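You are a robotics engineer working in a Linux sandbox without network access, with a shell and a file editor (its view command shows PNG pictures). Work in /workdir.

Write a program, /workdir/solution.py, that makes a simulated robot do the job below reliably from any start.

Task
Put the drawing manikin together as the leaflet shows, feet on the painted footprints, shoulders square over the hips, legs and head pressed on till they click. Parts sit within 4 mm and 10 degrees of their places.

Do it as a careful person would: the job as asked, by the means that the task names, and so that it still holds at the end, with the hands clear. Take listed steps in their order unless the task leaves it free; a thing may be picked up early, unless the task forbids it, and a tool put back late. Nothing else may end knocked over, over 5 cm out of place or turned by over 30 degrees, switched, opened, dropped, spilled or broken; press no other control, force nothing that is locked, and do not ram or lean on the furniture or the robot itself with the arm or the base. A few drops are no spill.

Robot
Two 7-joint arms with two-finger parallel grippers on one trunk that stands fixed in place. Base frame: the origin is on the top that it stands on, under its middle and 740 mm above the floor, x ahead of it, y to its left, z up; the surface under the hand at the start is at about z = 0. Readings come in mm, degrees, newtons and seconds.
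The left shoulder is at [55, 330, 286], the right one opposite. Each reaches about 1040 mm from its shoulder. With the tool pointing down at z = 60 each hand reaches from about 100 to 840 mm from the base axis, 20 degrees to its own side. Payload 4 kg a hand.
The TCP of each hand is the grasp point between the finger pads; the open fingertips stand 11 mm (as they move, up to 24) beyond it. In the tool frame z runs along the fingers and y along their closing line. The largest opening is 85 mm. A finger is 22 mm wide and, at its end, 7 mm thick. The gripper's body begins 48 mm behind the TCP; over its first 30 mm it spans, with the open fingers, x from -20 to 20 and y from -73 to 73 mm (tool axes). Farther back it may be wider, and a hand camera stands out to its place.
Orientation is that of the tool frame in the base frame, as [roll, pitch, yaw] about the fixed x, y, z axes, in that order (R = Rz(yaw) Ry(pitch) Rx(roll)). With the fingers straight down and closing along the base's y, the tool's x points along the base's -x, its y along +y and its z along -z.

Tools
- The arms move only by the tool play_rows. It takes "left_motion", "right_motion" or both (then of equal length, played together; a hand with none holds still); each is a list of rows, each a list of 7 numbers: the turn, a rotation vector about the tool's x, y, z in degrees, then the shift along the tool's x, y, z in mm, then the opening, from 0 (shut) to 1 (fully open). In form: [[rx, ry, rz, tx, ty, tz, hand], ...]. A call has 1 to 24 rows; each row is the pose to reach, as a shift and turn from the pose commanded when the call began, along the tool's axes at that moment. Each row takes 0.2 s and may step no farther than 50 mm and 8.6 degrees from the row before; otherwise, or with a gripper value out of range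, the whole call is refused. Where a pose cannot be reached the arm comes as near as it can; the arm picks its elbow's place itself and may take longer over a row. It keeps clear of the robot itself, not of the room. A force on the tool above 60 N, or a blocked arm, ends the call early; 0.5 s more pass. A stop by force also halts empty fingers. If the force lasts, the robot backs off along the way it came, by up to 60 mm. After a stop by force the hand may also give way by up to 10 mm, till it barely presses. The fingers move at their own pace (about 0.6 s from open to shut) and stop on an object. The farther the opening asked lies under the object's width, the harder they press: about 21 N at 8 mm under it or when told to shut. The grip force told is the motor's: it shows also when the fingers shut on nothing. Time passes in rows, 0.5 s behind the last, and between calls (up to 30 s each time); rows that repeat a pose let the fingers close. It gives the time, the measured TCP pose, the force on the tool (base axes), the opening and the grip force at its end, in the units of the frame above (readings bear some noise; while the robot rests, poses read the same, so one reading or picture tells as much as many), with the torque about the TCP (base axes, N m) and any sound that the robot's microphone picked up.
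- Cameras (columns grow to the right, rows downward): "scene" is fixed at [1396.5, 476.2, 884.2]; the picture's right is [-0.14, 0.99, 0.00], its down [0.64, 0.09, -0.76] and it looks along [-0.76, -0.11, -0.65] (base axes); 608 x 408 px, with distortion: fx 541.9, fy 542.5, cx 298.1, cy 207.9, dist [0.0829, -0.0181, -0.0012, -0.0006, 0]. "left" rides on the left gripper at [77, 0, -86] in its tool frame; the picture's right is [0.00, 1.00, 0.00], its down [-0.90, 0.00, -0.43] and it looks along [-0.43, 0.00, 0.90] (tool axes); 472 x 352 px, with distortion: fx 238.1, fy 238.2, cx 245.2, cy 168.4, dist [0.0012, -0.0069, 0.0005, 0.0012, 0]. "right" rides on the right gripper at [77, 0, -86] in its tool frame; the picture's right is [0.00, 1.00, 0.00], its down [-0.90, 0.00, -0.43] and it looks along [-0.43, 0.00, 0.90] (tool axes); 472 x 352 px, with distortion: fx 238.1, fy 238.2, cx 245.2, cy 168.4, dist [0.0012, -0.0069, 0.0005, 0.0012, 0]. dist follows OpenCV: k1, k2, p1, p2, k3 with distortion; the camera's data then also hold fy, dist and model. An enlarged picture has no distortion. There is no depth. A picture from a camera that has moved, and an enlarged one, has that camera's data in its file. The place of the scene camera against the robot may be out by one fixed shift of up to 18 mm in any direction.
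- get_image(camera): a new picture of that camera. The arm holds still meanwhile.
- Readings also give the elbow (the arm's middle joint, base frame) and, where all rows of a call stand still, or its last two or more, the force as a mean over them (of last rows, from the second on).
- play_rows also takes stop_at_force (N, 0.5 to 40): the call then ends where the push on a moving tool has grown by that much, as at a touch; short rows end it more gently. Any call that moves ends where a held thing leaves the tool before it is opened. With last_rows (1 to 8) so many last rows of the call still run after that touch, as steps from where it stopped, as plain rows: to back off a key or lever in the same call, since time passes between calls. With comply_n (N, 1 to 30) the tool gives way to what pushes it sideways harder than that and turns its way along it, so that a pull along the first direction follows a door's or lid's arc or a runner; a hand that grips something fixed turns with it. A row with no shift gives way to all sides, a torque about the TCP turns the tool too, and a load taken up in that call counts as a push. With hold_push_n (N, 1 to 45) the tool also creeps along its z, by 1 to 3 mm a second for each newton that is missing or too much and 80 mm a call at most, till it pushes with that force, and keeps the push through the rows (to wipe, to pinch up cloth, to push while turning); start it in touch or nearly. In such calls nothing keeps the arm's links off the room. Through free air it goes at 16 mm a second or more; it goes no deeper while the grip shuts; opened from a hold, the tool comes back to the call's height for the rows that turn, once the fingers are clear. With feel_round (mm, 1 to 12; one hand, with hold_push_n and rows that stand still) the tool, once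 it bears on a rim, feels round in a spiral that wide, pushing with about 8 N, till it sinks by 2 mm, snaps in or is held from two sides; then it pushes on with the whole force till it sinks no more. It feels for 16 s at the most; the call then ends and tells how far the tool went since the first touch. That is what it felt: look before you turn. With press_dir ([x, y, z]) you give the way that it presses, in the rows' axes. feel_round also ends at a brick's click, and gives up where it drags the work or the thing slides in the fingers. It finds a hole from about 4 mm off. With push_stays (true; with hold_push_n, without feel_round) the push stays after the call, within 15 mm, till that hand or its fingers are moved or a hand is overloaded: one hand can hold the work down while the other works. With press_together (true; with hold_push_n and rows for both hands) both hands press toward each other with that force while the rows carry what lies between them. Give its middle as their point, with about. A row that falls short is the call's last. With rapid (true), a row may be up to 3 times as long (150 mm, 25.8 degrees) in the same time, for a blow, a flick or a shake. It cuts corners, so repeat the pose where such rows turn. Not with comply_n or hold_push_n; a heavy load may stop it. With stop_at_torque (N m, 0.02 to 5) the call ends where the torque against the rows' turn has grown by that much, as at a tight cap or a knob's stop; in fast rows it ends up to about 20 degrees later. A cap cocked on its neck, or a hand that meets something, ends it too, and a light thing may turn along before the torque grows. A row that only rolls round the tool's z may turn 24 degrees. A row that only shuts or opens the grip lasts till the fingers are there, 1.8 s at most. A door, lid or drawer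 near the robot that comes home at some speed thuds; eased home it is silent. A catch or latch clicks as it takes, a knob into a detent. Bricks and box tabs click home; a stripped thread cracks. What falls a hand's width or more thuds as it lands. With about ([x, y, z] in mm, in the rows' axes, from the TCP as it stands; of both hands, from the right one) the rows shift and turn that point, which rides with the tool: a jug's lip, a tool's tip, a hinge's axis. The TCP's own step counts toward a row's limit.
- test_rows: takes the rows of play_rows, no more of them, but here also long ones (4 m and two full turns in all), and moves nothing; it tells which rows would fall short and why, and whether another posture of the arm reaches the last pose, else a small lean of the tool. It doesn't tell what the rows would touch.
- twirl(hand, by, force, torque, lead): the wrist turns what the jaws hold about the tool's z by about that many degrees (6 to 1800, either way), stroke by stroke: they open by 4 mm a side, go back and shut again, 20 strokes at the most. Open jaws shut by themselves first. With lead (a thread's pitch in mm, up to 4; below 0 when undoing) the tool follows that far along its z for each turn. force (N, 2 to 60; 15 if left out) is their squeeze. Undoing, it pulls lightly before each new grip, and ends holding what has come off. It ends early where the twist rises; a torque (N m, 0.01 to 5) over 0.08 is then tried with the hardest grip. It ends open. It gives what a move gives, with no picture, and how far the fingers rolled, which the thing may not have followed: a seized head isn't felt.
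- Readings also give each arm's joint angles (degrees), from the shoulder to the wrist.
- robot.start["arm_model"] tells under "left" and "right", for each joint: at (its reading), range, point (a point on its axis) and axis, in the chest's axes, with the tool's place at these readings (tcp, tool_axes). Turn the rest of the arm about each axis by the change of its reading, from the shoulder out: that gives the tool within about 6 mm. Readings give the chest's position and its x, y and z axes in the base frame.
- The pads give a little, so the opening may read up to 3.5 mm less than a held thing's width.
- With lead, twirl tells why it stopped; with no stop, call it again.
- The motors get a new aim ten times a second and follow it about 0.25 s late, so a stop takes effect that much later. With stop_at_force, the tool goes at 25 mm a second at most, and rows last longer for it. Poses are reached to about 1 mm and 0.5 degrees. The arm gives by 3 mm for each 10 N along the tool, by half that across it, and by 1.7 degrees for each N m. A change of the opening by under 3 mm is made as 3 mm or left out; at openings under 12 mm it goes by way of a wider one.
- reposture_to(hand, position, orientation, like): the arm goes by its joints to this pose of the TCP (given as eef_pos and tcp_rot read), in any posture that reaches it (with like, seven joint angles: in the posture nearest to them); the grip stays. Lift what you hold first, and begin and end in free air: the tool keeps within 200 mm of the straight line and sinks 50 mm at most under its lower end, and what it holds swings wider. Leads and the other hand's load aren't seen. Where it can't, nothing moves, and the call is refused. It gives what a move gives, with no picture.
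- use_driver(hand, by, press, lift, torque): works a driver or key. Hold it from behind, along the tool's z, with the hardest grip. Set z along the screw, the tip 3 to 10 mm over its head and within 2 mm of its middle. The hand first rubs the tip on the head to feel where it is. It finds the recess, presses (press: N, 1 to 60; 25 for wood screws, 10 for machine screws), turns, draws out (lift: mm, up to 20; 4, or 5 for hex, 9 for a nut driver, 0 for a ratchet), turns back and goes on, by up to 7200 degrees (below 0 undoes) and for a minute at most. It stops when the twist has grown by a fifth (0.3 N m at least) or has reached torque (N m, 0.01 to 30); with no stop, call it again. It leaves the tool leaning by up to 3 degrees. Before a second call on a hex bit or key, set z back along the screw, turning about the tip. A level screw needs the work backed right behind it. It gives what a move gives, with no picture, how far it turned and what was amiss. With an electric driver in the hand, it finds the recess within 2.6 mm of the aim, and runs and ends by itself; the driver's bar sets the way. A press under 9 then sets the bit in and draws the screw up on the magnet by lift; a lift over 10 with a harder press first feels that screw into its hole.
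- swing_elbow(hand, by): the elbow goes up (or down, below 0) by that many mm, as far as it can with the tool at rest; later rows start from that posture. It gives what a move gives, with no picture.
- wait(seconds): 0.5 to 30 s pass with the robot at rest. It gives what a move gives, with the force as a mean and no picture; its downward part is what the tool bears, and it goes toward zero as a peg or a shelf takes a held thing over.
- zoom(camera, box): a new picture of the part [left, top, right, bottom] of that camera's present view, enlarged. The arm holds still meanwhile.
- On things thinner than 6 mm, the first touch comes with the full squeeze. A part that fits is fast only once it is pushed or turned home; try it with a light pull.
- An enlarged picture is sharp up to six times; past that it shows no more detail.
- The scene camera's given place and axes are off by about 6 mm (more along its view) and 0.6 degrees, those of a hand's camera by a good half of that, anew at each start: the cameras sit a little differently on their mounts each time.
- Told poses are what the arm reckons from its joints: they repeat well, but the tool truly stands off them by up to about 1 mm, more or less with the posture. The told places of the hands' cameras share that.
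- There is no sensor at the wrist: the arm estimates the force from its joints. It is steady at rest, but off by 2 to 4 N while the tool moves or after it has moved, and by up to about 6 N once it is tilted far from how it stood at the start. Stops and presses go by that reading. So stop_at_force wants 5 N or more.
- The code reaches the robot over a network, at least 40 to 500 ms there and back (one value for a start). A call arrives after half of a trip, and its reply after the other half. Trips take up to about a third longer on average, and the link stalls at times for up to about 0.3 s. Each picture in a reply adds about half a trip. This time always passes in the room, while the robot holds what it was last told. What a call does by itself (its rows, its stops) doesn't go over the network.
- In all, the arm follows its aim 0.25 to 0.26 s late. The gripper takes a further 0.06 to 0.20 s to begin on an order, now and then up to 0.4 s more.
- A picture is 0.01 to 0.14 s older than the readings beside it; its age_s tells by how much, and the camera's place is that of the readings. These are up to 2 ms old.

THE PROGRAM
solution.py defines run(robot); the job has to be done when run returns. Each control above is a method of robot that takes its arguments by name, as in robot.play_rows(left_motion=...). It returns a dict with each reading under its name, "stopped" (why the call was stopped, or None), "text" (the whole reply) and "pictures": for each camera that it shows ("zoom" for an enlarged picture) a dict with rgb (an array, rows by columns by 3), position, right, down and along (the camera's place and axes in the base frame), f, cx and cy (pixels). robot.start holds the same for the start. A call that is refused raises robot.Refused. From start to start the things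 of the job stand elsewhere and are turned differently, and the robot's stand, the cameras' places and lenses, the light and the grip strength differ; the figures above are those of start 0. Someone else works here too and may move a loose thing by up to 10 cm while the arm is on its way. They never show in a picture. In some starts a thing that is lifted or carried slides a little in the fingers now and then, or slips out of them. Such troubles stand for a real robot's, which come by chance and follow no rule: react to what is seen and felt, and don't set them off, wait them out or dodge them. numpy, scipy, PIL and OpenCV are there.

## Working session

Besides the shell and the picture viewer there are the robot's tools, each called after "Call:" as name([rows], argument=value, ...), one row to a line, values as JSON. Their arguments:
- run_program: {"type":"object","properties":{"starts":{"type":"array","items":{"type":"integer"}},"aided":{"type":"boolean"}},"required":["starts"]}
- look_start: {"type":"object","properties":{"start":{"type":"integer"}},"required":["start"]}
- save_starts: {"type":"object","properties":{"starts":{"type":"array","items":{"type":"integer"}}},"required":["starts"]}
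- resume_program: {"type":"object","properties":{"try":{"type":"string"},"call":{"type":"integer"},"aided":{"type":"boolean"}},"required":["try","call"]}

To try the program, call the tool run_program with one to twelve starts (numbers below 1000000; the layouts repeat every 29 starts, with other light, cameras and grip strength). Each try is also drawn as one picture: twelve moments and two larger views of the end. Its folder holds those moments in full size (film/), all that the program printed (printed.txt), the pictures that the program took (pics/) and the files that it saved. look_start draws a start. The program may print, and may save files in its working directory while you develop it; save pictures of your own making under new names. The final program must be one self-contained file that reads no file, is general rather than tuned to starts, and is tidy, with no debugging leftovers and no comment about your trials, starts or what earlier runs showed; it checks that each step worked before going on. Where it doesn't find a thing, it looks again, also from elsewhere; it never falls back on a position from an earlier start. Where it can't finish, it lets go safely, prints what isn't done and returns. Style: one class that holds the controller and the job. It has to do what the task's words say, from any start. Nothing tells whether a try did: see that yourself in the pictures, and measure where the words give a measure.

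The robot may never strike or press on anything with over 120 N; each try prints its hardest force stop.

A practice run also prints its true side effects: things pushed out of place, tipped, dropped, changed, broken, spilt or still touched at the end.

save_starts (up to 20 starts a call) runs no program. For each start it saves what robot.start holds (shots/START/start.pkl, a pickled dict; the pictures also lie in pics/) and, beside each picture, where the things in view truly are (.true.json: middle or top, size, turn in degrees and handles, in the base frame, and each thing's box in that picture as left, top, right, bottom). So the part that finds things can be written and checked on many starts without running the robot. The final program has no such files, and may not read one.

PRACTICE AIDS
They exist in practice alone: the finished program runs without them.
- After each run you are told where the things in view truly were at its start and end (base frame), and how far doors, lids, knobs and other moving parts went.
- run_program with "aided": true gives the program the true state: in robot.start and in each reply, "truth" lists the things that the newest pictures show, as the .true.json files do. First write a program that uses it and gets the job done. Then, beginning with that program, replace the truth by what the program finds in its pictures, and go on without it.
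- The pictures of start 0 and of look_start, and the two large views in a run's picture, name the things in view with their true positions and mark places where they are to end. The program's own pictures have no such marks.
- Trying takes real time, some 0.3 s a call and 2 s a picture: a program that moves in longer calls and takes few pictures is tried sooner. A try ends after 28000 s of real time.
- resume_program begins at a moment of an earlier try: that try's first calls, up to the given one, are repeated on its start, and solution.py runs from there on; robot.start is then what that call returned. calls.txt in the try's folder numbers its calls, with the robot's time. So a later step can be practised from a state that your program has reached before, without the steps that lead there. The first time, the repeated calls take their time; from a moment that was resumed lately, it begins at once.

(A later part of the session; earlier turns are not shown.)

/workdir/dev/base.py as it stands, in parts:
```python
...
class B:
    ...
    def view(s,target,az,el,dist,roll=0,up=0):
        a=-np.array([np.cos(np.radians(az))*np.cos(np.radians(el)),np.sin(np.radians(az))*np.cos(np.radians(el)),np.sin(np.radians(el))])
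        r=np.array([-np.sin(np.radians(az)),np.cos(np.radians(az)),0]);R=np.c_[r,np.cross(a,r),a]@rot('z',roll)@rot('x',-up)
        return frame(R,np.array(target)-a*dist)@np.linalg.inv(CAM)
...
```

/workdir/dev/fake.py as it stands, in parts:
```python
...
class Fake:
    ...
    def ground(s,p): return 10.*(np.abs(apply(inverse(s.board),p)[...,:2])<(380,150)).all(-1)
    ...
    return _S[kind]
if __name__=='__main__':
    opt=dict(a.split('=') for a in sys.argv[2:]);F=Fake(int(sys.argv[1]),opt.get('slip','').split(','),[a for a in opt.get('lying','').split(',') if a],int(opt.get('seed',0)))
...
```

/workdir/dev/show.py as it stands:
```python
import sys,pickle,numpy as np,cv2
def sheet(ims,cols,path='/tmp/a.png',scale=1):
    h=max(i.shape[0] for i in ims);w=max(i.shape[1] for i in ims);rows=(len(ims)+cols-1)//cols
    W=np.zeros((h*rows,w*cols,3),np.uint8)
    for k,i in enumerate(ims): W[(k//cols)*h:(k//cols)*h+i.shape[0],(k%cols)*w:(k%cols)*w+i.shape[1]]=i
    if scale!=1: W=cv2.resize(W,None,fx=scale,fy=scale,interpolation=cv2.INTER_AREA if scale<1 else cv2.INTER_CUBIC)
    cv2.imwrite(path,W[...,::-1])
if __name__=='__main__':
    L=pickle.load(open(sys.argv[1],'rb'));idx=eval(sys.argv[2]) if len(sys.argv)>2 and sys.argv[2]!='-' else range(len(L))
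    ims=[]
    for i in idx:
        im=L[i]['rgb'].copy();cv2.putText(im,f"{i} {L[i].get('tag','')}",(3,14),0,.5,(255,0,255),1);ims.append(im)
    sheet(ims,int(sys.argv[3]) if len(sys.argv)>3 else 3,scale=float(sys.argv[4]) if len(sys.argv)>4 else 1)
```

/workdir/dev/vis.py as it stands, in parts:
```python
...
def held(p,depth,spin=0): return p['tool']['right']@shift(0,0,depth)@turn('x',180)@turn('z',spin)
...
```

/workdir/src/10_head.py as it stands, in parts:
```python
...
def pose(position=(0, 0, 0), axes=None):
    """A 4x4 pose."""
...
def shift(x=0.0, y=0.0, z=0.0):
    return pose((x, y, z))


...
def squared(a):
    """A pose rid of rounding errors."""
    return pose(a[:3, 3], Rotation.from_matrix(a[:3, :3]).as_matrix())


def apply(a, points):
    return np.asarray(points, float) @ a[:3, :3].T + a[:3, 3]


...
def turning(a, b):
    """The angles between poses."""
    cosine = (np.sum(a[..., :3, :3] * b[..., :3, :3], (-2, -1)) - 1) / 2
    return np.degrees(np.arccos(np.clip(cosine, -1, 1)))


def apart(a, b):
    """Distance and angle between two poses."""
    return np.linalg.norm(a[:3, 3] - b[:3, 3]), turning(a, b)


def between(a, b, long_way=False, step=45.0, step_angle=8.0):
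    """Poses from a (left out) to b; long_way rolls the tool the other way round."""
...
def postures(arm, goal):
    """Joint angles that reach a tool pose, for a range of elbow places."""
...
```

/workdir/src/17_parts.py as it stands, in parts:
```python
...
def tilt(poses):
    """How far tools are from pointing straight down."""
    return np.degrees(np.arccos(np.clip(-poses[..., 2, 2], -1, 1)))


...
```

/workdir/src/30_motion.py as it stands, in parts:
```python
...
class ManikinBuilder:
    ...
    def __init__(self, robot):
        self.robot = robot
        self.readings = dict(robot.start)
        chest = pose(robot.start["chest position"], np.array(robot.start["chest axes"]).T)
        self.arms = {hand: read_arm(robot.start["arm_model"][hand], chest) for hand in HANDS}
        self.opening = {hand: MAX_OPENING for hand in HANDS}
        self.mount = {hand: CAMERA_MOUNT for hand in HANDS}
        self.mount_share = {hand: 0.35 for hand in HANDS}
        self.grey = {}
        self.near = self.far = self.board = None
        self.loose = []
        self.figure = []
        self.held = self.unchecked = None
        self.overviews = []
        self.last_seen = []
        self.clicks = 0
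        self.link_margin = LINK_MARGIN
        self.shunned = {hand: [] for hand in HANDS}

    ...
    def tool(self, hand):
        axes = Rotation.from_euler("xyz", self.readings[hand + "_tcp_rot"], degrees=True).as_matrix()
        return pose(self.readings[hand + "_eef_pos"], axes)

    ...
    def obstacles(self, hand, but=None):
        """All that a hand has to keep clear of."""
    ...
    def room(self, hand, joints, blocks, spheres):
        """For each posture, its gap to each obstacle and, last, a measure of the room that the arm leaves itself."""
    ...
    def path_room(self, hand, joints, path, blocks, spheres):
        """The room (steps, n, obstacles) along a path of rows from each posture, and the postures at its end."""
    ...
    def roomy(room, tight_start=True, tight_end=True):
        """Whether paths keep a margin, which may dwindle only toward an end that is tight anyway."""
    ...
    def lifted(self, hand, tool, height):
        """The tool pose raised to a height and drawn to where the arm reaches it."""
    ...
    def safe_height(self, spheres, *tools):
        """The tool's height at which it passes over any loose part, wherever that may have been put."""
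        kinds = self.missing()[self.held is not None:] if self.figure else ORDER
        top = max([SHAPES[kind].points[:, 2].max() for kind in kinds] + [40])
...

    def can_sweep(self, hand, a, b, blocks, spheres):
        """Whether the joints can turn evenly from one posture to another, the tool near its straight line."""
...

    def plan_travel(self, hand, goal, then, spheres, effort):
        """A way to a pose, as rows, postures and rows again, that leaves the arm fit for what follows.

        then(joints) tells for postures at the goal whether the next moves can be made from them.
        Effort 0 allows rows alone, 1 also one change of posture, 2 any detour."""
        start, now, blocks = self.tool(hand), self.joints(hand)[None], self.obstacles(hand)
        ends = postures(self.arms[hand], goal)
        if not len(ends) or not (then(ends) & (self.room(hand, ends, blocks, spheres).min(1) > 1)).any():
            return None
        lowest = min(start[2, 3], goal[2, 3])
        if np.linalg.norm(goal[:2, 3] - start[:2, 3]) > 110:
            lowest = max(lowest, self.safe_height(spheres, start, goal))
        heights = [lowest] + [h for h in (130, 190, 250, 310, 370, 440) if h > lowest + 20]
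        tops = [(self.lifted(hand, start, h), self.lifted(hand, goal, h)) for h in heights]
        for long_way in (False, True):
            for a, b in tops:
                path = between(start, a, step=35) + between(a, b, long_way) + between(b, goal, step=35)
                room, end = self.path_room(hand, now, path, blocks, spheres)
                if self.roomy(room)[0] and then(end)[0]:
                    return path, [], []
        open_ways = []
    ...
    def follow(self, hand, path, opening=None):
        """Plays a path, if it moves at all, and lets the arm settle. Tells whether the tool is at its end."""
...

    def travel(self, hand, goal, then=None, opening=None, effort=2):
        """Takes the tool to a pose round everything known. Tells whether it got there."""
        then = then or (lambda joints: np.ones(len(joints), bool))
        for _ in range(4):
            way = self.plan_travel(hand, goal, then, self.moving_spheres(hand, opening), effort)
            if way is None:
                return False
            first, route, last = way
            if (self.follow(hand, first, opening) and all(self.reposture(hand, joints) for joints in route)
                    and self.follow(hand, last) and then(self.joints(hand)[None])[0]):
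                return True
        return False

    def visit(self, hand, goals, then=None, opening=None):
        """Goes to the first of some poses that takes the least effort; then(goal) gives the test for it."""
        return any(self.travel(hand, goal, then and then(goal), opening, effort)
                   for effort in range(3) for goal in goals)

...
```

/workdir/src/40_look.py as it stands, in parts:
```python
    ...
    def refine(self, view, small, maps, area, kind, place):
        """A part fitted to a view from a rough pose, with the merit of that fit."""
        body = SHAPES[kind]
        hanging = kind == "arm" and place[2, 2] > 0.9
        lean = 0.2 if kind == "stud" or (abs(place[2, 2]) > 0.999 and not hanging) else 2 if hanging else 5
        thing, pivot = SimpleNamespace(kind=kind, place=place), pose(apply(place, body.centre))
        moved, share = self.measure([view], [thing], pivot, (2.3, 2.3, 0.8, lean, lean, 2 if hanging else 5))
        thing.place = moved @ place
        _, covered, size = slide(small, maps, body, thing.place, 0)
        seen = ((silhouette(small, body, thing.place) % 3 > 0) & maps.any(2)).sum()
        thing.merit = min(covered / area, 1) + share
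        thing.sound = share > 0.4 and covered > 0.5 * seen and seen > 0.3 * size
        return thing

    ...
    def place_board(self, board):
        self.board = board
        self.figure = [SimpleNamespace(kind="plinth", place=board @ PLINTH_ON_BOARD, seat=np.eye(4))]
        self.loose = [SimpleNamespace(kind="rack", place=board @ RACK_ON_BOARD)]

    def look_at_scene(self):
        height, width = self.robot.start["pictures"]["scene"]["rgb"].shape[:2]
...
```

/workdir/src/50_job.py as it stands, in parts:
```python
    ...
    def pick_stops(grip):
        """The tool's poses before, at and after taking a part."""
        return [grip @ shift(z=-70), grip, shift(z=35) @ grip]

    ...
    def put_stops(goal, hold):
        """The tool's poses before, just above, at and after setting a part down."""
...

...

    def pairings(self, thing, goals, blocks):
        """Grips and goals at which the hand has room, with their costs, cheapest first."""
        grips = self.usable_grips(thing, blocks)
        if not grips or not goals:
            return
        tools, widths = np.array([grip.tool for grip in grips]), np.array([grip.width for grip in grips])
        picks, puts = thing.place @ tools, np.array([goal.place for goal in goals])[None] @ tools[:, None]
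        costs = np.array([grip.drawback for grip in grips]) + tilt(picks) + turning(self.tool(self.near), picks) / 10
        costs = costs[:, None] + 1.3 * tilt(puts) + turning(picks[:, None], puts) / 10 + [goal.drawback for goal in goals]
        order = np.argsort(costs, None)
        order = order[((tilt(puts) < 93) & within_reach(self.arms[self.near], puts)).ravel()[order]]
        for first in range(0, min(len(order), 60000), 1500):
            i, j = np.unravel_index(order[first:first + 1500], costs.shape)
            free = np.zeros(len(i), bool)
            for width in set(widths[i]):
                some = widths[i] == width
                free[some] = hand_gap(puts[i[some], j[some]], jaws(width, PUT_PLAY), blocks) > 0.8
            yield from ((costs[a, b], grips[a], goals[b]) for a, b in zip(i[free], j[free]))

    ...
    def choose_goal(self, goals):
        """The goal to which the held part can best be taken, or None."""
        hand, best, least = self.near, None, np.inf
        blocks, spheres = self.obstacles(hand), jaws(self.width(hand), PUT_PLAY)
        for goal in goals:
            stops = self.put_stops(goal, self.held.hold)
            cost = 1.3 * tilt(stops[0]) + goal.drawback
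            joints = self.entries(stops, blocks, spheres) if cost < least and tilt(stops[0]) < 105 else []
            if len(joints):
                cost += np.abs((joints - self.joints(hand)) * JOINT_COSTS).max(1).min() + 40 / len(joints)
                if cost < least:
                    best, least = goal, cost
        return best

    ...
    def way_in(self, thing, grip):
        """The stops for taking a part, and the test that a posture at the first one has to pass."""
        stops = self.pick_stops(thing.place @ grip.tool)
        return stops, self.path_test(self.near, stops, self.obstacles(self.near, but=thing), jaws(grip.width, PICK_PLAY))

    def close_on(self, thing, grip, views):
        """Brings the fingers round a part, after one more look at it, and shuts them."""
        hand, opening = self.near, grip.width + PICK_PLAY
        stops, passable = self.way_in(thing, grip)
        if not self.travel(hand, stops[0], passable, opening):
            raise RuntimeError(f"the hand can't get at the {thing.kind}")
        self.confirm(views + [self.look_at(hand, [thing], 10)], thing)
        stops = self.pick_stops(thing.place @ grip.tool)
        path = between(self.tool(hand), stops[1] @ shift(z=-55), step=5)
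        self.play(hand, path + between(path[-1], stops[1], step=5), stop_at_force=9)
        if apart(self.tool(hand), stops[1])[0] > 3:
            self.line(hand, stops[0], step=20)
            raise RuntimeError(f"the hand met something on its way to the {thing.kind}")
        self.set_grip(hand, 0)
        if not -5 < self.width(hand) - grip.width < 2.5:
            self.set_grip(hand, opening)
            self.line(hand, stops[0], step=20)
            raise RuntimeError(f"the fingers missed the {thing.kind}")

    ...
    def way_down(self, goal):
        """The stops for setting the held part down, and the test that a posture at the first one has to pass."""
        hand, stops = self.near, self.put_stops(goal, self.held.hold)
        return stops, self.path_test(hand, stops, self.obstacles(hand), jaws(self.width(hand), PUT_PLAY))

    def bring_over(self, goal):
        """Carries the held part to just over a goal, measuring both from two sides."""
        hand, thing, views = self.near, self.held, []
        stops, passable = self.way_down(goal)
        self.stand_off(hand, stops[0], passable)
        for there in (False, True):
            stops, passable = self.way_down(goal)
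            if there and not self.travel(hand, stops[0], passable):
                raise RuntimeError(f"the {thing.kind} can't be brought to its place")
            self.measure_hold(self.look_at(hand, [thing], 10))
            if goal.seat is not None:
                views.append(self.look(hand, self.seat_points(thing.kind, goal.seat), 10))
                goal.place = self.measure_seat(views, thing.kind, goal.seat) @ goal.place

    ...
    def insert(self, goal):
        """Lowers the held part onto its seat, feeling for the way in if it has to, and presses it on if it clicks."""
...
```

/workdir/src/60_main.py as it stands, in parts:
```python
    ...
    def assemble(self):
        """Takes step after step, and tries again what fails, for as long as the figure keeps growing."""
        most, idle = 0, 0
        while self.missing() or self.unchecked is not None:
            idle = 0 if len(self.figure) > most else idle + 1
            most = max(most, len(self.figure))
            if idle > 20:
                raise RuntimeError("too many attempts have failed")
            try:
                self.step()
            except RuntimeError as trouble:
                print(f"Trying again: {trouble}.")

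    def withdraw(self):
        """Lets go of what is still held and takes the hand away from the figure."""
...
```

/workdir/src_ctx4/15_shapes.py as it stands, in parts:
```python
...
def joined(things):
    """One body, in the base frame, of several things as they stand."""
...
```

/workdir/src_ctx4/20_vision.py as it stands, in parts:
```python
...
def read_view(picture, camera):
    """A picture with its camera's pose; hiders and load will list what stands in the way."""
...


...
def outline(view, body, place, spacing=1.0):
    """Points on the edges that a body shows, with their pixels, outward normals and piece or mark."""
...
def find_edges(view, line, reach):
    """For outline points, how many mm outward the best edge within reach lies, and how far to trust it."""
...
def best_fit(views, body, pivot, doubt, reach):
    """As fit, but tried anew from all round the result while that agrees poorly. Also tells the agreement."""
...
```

```bash
cd /workdir; python3 - <<'E'
p='src/30_motion.py';s=open(p).read()
a=s.index('    def plan_travel');b=s.index('        heights = [lowest]')
s=s[:a]+'''    def free_swing(self, hand, rise, blocks, spheres):
        """The nearest posture at the tool's present pose from which rows lead along a path, or None."""
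        now = self.joints(hand)
        for joints in [now] + sorted(postures(self.arms[hand], self.tool(hand)), key=lambda q: np.abs(q - now).max())[:5]:
            if (self.roomy(self.path_room(hand, joints[None], rise, blocks, spheres + (0, 0, 0, 0))[0], tight_end=False)[0]
                    and (joints is now or self.can_sweep(hand, now, joints, blocks, spheres))):
                return joints
        return None

    def plan_travel(self, hand, goal, then, spheres, effort):
        """A way to a pose, as rows, postures and rows again, that leaves the arm fit for what follows.

        then(joints) tells for postures at the goal whether the next moves can be made from them.
        Effort 0 allows rows alone, 1 also one change of posture, 2 any detour, and 3 also a low way.
        If the elbow has to swing aside before the hand can rise, the way is only that swing."""
        start, now, blocks = self.tool(hand), self.joints(hand)[None], self.obstacles(hand)
        ends = postures(self.arms[hand], goal)
        if not len(ends) or not (then(ends) & (self.room(hand, ends, blocks, spheres).min(1) > 1)).any():
            return None
        lowest = min(start[2, 3], goal[2, 3])
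        if np.linalg.norm(goal[:2, 3] - start[:2, 3]) > 110 and effort < 3:
            lowest = max(lowest, self.safe_height(spheres, start, goal))
        if effort == 2:
            rise = between(start, self.lifted(hand, start, max(lowest, goal[2, 3])), step=35)
            swung = self.free_swing(hand, rise, blocks, spheres)
            if swung is not None and np.abs(swung - now).max() > 6:
                return [], [swung], []
'''+s[b:]
s=s.replace("spheres + (0, 0, 0, 0))[0], tight_end=False)[0]","spheres)[0])[0]")
s=s.replace('''        for _ in range(4):
            way = self.plan_travel''','''        for _ in range(5):
            way = self.plan_travel''')
s=s.replace('''                    and self.follow(hand, last) and then(self.joints(hand)[None])[0]):
''','''                    and self.follow(hand, last) and max(apart(self.tool(hand), goal)) < 4
                    and then(self.joints(hand)[None])[0]):
''')
s=s.replace("for effort in range(3) for goal in goals)","for effort in range(4) for goal in goals)")
a=s.index('    def travel(');b=s.index('    def visit(')
s=s[:a]+s[a:b].replace("opening=None, effort=2):","opening, effort):").replace("then=None,","then,").replace('''        then = then or (lambda joints: np.ones(len(joints), bool))
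''','')+s[b:]
s=s.replace('''        return any(self.travel(hand, goal, then and then(goal), opening, effort)
                   for effort in range(4) for goal in goals)''','''        then = then or (lambda goal: lambda joints: np.ones(len(joints), bool))
        return any(self.travel(hand, goal, then(goal), opening, effort) for effort in range(4) for goal in goals)''')
s=s.replace("        self.last_seen = []\n","        self.last_seen = []\n        self.aim, self.failed_aims = np.eye(4), []\n")
open(p,'w').write(s)

p='src/50_job.py';s=open(p).read()
s=s.replace("self.travel(hand, stops[0], passable, opening)","self.visit(hand, stops[:1], lambda _: passable, opening)")
s=s.replace("self.travel(hand, stops[0], passable)","self.visit(hand, stops[:1], lambda _: passable)")
s=s.replace('''    def pairings(''','''    def misgivings(self, tools):
        """A cost for tool poses that are like those of failed attempts."""
        return sum(60 * ((np.linalg.norm(tools[..., :3, 3] - aim[:3, 3], axis=-1) < 25) & (turning(tools, aim) < 25))
                   for aim in self.failed_aims)

    def pairings(''')
s=s.replace('''        order = np.argsort(costs, None)
''','''        costs += self.misgivings(picks[:, None]) + self.misgivings(puts)
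        order = np.argsort(costs, None)
''')
s=s.replace("cost = 1.3 * tilt(stops[0]) + goal.drawback","cost = 1.3 * tilt(stops[0]) + goal.drawback + self.misgivings(stops[2])")
s=s.replace('''        stops = self.pick_stops(thing.place @ grip.tool)
        return stops, self.path_test''','''        stops = self.pick_stops(thing.place @ grip.tool)
        self.aim = stops[1]
        return stops, self.path_test''')
s=s.replace('''        hand, stops = self.near, self.put_stops(goal, self.held.hold)
''','''        hand, stops = self.near, self.put_stops(goal, self.held.hold)
        self.aim = stops[2]
''')
open(p,'w').write(s)

p='src/60_main.py';s=open(p).read()
s=s.replace('''            idle = 0 if len(self.figure) > most else idle + 1
            most = max(most, len(self.figure))
            if idle > 20:''','''            idle += 1
            if len(self.figure) > most:
                most, idle, self.failed_aims = len(self.figure), 0, []
            if idle > 20:''')
s=s.replace('''                print(f"Trying again: {trouble}.")
''','''                print(f"Trying again: {trouble}.")
                self.failed_aims.append(self.aim)
''')
open(p,'w').write(s)

p='src/40_look.py';s=open(p).read()
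s=s.replace('''        self.loose = [SimpleNamespace(kind="rack", place=board @ RACK_ON_BOARD)]
''','''        self.loose = [SimpleNamespace(kind="rack", place=board @ RACK_ON_BOARD)]
        self.loose += [SimpleNamespace(kind="arm", place=board @ slot) for slot in RACK_SLOTS]
''')
s=s.replace('''        thing, pivot = SimpleNamespace(kind=kind, place=place), pose(apply(place, body.centre))
''','''        if lean < 1:
            place = shift(z=self.ground(place[:3, 3]) - apply(place, body.points)[:, 2].min()) @ place
        thing, pivot = SimpleNamespace(kind=kind, place=place), pose(apply(place, body.centre))
''')
open(p,'w').write(s)
E
cd dev; export OMP_NUM_THREADS=1 OPENBLAS_NUM_THREADS=1; (python3 fake.py 0 > /tmp/o0 2>&1 & python3 fake.py 10 > /tmp/o10 2>&1; wait); for k in 0 10; do grep -vE "play|repo| fit |identify" /tmp/o$k | cut -c1-200 | head -40; done
```

```text
Still running in the background as job /tmp/bash_jobs.1000/2aef154fd120 (pid 4929).
```

```bash
ps aux | grep fake.py | head -5; for k in 0 10; do echo == $k; grep -vE "play|repo| fit |identify" /tmp/o$k | cut -c1-200 | head -40; done
```

```text
agent     4963  0.0  0.0   4320  2664 ?        S    01:49   0:00 grep fake.py
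== 0
===== grip leg 2 ('cost', 43, 'width', 22.7, 'at', array([  0. ,   0. , 119.1]), 'z', array([-0., -0., -1.]), 'y', array([-0.9, -0.5,  0. ]), 'tilt', 0) 2.8
===== grip leg 2 ('cost', 36, 'width', 22.7, 'at', array([  0. ,   0. , 119.1]), 'z', array([-0., -0., -1.]), 'y', array([-0.9, -0.5,  0. ]), 'tilt', 0) 2.6
FAKE seated leg [-0.2  0.2 -1.5] 0.1
===== grip leg 1 ('cost', 26, 'width', 22.7, 'at', array([  0. ,   0. , 119.1]), 'z', array([-0., -0., -1.]), 'y', array([-0.5, -0.9,  0. ]), 'tilt', 0) 1.8
===== grip leg 1 ('cost', 19, 'width', 22.7, 'at', array([  0. ,   0. , 119.1]), 'z', array([-0., -0., -1.]), 'y', array([-0.5, -0.9,  0. ]), 'tilt', 0) 1.1
FAKE seated leg [-0.3  0.  -1.5] 0.5
===== grip hips 2 ('cost', 146, 'width', 32, 'at', array([-8.7,  0. , 25.1]), 'z', array([ 0.5, -0. , -0.9]), 'y', array([-0., -1.,  0.]), 'tilt', 30) 1.2
===== grip hips 2 ('cost', 110, 'width', 32, 'at', array([-8.7,  0. , 25.1]), 'z', array([ 0.5, -0. , -0.9]), 'y', array([-0., -1.,  0.]), 'tilt', 30) 0.4
FAKE seated hips [-0.   0.1 -0.4] -0.2
===== grip ball 48 ('cost', 39, 'width', 27.5, 'at', array([-0. ,  0. , 25.8]), 'z', array([ 0., -0., -1.]), 'y', array([ 0.7, -0.7,  0. ]), 'tilt', 0) 2.4
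===== grip ball 48 ('cost', 23, 'width', 27.5, 'at', array([-0. ,  0. , 25.8]), 'z', array([ 0., -0., -1.]), 'y', array([ 0.7, -0.7,  0. ]), 'tilt', 0) 1.2
FAKE seated ball [-0.1  0.1 -1. ] -157.2
Trying again: the ball is not on its seat.
Trying again: no ball is to be found.
Trying again: no ball is to be found.
Trying again: no ball is to be found.
Trying again: no ball is to be found.
Trying again: no ball is to be found.
Trying again: no ball is to be found.
Trying again: no ball is to be found.
Trying again: no ball is to be found.
Trying again: no ball is to be found.
Trying again: no ball is to be found.
Trying again: no ball is to be found.
Trying again: no ball is to be found.
Trying again: no ball is to be found.
Trying again: no ball is to be found.
Trying again: no ball is to be found.
Trying again: no ball is to be found.
Trying again: no ball is to be found.
Trying again: no ball is to be found.
Trying again: no ball is to be found.
Trying again: no ball is to be found.
Giving up: too many attempts have failed. Not done: ball put on, chest put on, arm put on, arm put on, neck put on, head put on.
FAKE END clock 1389.7 cpu 666 seated 4
== 10
===== grip leg 2 None 0.4
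===== grip leg 2 ('cost', 191, 'width', 22.7, 'at', array([-15.1,  -4. , 120. ]), 'z', array([ 0.7,  0.2, -0.7]), 'y', array([ 0.3, -1. ,  0. ]), 'tilt', 45) 1.1
===== grip leg 2 ('cost', 183, 'width', 22.7, 'at', array([-15.1,  -4.1, 120. ]), 'z', array([ 0.7,  0.2, -0.7]), 'y', array([ 0.3, -1. ,  0. ]), 'tilt', 45) 0.5
FAKE seated leg [-0.   0.1 -1.6] -0.4
===== grip leg 1 None 0.1
===== grip leg 1 None 0.1
===== grip leg 84 ('cost', 254, 'width', 22.7, 'at', array([-18.3,  -4.9, 104.9]), 'z', array([0.9, 0.3, 0.3]), 'y', array([-0.3,  1. , -0. ]), 'tilt', 22) 1.7
===== grip leg 1 None 0.1
===== grip leg 84 ('cost', 245, 'width', 22.7, 'at', array([-18.2,  -5.2, 104.9]), 'z', array([0.9, 0.3, 0.3]), 'y', array([-0.3,  1. , -0. ]), 'tilt', 22) 1.0
FAKE set down leg [-72.4 -45.2  18.4] [-1.  0.  0.]
FAKE BUMP board -2
===== grip leg 1 None 2.6
===== grip leg 1 None 0.1
===== grip leg 84 ('cost', 178, 'width', 22.7, 'at', array([-15.6,  -0.2, 114.2]), 'z', array([ 1. ,  0. , -0.3]), 'y', array([-0.,  1.,  0.]), 'tilt', 14) 2.7
===== grip leg 1 None 3.6
===== grip leg 84 ('cost', 167, 'width', 22.7, 'at', array([-15.6,  -0.2, 114.2]), 'z', array([ 1. ,  0. , -0.3]), 'y', array([-0.,  1.,  0.]), 'tilt', 13) 2.6
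FAKE set down leg [-111.   -99.1   10. ] [-0. -0.  1.]
===== grip leg 1 None 0.3
===== grip leg 1 ('cost', 36, 'width', 22.7, 'at', array([ -0. ,  -0. , 119.1]), 'z', array([ 0.,  0., -1.]), 'y', array([0., 1., 0.]), 'tilt', 0) 2.1
===== grip leg 1 ('cost', 21, 'width', 22.7, 'at', array([ -0. ,  -0. , 119.1]), 'z', array([ 0.,  0., -1.]), 'y', array([0., 1., 0.]), 'tilt', 0) 0.8
FAKE seated leg [ 0.3  0.2 -1.6] -1.0
===== grip hips 2 ('cost', 56, 'width', 32, 'at', array([ 0. ,  0. , 25.4]), 'z', array([ 0., -0., -1.]), 'y', array([ 0., -1.,  0.]), 'tilt', 0) 0.5
===== grip hips 2 ('cost', 36, 'width', 32, 'at', array([ 0. ,  0. , 25.4]), 'z', array([ 0., -0., -1.]), 'y', array([ 0., -1.,  0.]), 'tilt', 0) 0.2
FAKE seated hips [ 0.1  0.1 -0.9] 0.3
===== grip ball 48 ('cost', 167, 'width', 27.5, 'at', array([ 3.4, -8.2, 25.4]), 'z', array([-0.2,  0.5, -0.9]), 'y', array([-0.9, -0.4,  0. ]), 'tilt', 52) 2.0
Trying again: the ball is not where it was.
===== grip ball 48 ('cost', 47, 'width', 27.5, 'at', array([ 0. , -0. , 25.8]), 'z', array([-0.,  0., -1.]), 'y', array([-1.,  0.,  0.]), 'tilt', 0) 3.6
===== grip ball 48 ('cost', 28, 'width', 27.5, 'at', array([ 0. , -0. , 25.8]), 'z', array([-0.,  0., -1.]), 'y', array([-1.,  0.,  0.]), 'tilt', 0) 1.5
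FAKE seated ball [ 0.1 -0.1 -1. ] 139.2
Trying again: the ball is not on its seat.
===== grip ball 48 ('cost', 314, 'width', 27.5, 'at', array([  2.3, -16.6,  19.7]), 'z', array([-0.1,  0.9, -0.5]), 'y', array([-1. , -0.1,  0. ]), 'tilt', 28) 2.6
Trying again: the ball is not where it was.
===== grip ball 48 None 0.1
===== grip ball 96 None 0.0
Trying again: the hand has no room to take the ball.
===== grip ball 48 None 0.1
===== grip ball 96 None 0.1
Trying again: the hand has no room to take the ball.
===== grip ball 48 None 0.0
===== grip ball 96 None 0.1
```

```bash
cd /workdir/dev; grep -A14 "FAKE seated ball" /tmp/o0 | cut -c1-170 | head -18; grep -E "identify.*ball" /tmp/o10 | cut -c1-200 | head -14; tail -2 /tmp/o10 | cut -c1-200
```

```text
FAKE seated ball [-0.1  0.1 -1. ] -157.2
 259.4 play l 1  [428.6 348.2 213.6] q [-145  -21 -126  107  -20   61   27] F [0. 0. 0.] w 33.77172358404884 0.1 ['']
 261.0 play l 4  [428.3 348.1 268.6] q [-143  -17 -124  101  -15   70   23] F [0. 0. 0.] w 33.77172358404884 0.1 ['']
       fit measure_seat 102 ['hips'] [ 0.1 -0.1  0.2] [-0.  -0.  -0.1] 0.65
       fit inspect 102 ['ball'] [ 0. -0. -0.] [0.  0.2 0. ] 0.35
 262.7 play l 3  [465.4 386.8 330.1] q [-152  -21 -124   85  -17   83   28] F [0. 0. 0.] w 85.0 0.1 ['']
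       fit measure_seat 103 ['hips'] [0.1 0.  0.1] [-0. -0.  0.] 0.73
       fit inspect 103 ['ball'] [ 0. -0.  0.] [0.1 0.2 0.2] 0.3
 264.6 play l 4  [427.2 353.2 321.7] q [-153  -29 -127   78  -15  100   26] F [0. 0. 0.] w 85.0 0.1 ['']
       fit measure_seat 104 ['hips'] [ 0.  -0.1  0.1] [ 0.   0.  -0.1] 0.64
       fit inspect 104 ['ball'] [-0.  -0.  -0.1] [ 0.   0.1 -0.1] 0.35
 266.5 play l 4  [457.1 304.1 330.1] q [-139  -19 -124   87  -16   82   16] F [0. 0. 0.] w 85.0 0.1 ['']
       fit measure_seat 105 ['hips'] [-0.2 -0.  -0. ] [-0.  0.  0.] 0.76
       fit inspect 105 ['ball'] [-0. -0. -0.] [0.1 0.2 0.2] 0.39
Trying again: the ball is not on its seat.
       identify 16 [-191.   32.   20.] [] -> ('ball', array([-192.5,   30.7,   20.3]), [0.0, -0.0, 1.0], np.float64(1.82)) 6.6
       identify 21 [-193.   31.   20.] ['ball'] -> ('ball', array([-192.4,   30.7,   20.4]), [0.0, -0.0, 1.0], np.float64(1.8)) 0.1
       identify 23 [213.  80.  89.] ['arm'] -> ('ball', array([191.7, 113. ,  23.7]), [0.38, -0.92, 0.09], np.float64(0.99)) 7.7
       identify 30 [-192.   31.   20.] ['ball'] -> ('ball', array([-192.5,   30.7,   20.3]), [0.0, -0.0, 1.0], np.float64(1.78)) 0.1
       identify 36 [-193.   31.   20.] ['ball'] -> ('ball', array([-192.4,   30.7,   20.3]), [0.0, -0.0, 1.0], np.float64(1.82)) 0.1
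       identify 41 [-192.   31.   20.] ['ball'] -> ('ball', array([-192.5,   30.7,   20.3]), [0.0, -0.0, 1.0], np.float64(1.7)) 0.3
       identify 45 [192. 113.  24.] ['ball'] -> ('leg', array([219.6,  76.8,  78.1]), [-0.0, -0.0, 1.0], np.float64(1.05)) 9.6
       identify 51 [-192.   31.   20.] ['ball'] -> ('ball', array([-192.5,   30.8,   20.3]), [0.0, -0.0, 1.0], np.float64(1.8)) 0.1
       identify 62 [123.  62.  20.] ['arm'] -> ('ball', array([132.2,  61.5,  23.7]), [0.38, -0.91, 0.14], np.float64(1.72)) 9.1
       identify 81 [-192.   31.   20.] ['ball'] -> ('ball', array([-192.5,   30.5,   20.5]), [0.0, -0.0, 1.0], np.float64(1.76)) 0.1
       identify 105 [132.  61.  24.] ['ball'] -> None 0.0
       identify 108 [-192.   30.   20.] ['ball'] -> ('ball', array([-192.7,   30.8,   20.4]), [0.0, -0.0, 1.0], np.float64(1.75)) 0.1
       identify 139 [424. 170.  20.] ['arm'] -> ('ball', array([417.1, 169.9,  13.7]), [0.39, -0.92, 0.11], np.float64(1.92)) 4.9
       identify 142 [417. 170.  14.] ['ball'] -> None 0.0
 349.1 play r 6  [ 299.2 -239.9  341.1] q [ 121  -36   56  108   29   93 -115] F [0. 0. 0.] w 85.0 0.1 ['']
FAKE END clock 349.1 cpu 403 seated 4
```

```bash
cd /workdir/dev; cat > /tmp/d2.py <<'E'
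import sys;sys.path.insert(0,'/workdir/dev')
from fake import *
from show import sheet
def draw(view,items,gamma=.7,tag=''):
    im=(255*(view.image/255)**gamma).astype(np.uint8)
    for body,place in items:
        l=outline(view,body,place);m,t=find_edges(view,l,1.2);ok=(t>.15)&(np.abs(m)<np.hypot(.45,.9/l.scale))
        for u,o in zip(l.pixels,ok): cv2.circle(im,tuple(np.round(u*8).astype(int)),10,(0,255,0) if o else (255,0,0),-1,cv2.LINE_8,3)
    cv2.putText(im,str(tag),(3,14),0,.5,(255,0,255),1);return im
def lview(p,skip):
    v=read_view(p,squared(p['tool'][p['hand']]@p['mount']));v.hiders=[(f(p['width'][h]),p['tool'][h],1.5) for h in HANDS for f in(finger_pads,finger_links)]
    v.hiders+=[(SHAPES[k],P,1.5) for i,(k,P,w) in enumerate(p['things']) if i not in skip];return v
if __name__=='__main__':
  ims=[]
  for name in sys.argv[2:]:
    L=pickle.load(open(name,'rb'))
    for n,p in enumerate(L):
        f=[i for i,t in enumerate(p['things']) if t[2]=='figure']
        if p['tag'] in('inspect','insert') and p['things'][f[-1]][0] in sys.argv[1].split(',') and len(ims)<12:
            k,P,_=p['things'][f[-1]];v=lview(p,[f[-1]]);b=joined([SimpleNamespace(kind=k,place=P)]);m,s=best_fit([v],b,P,(1.5,1.5,2,2,2,5),4)
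            ims.append(draw(v,[(b,m)],tag=f'{n} {k} {s:.2f}'))
  sheet(ims,3)
E
python3 /tmp/d2.py ball /workdir/runs/012_start18/log.pkl /workdir/runs/012_start0/log.pkl /tmp/log.pkl
```

```text
(no output)
```

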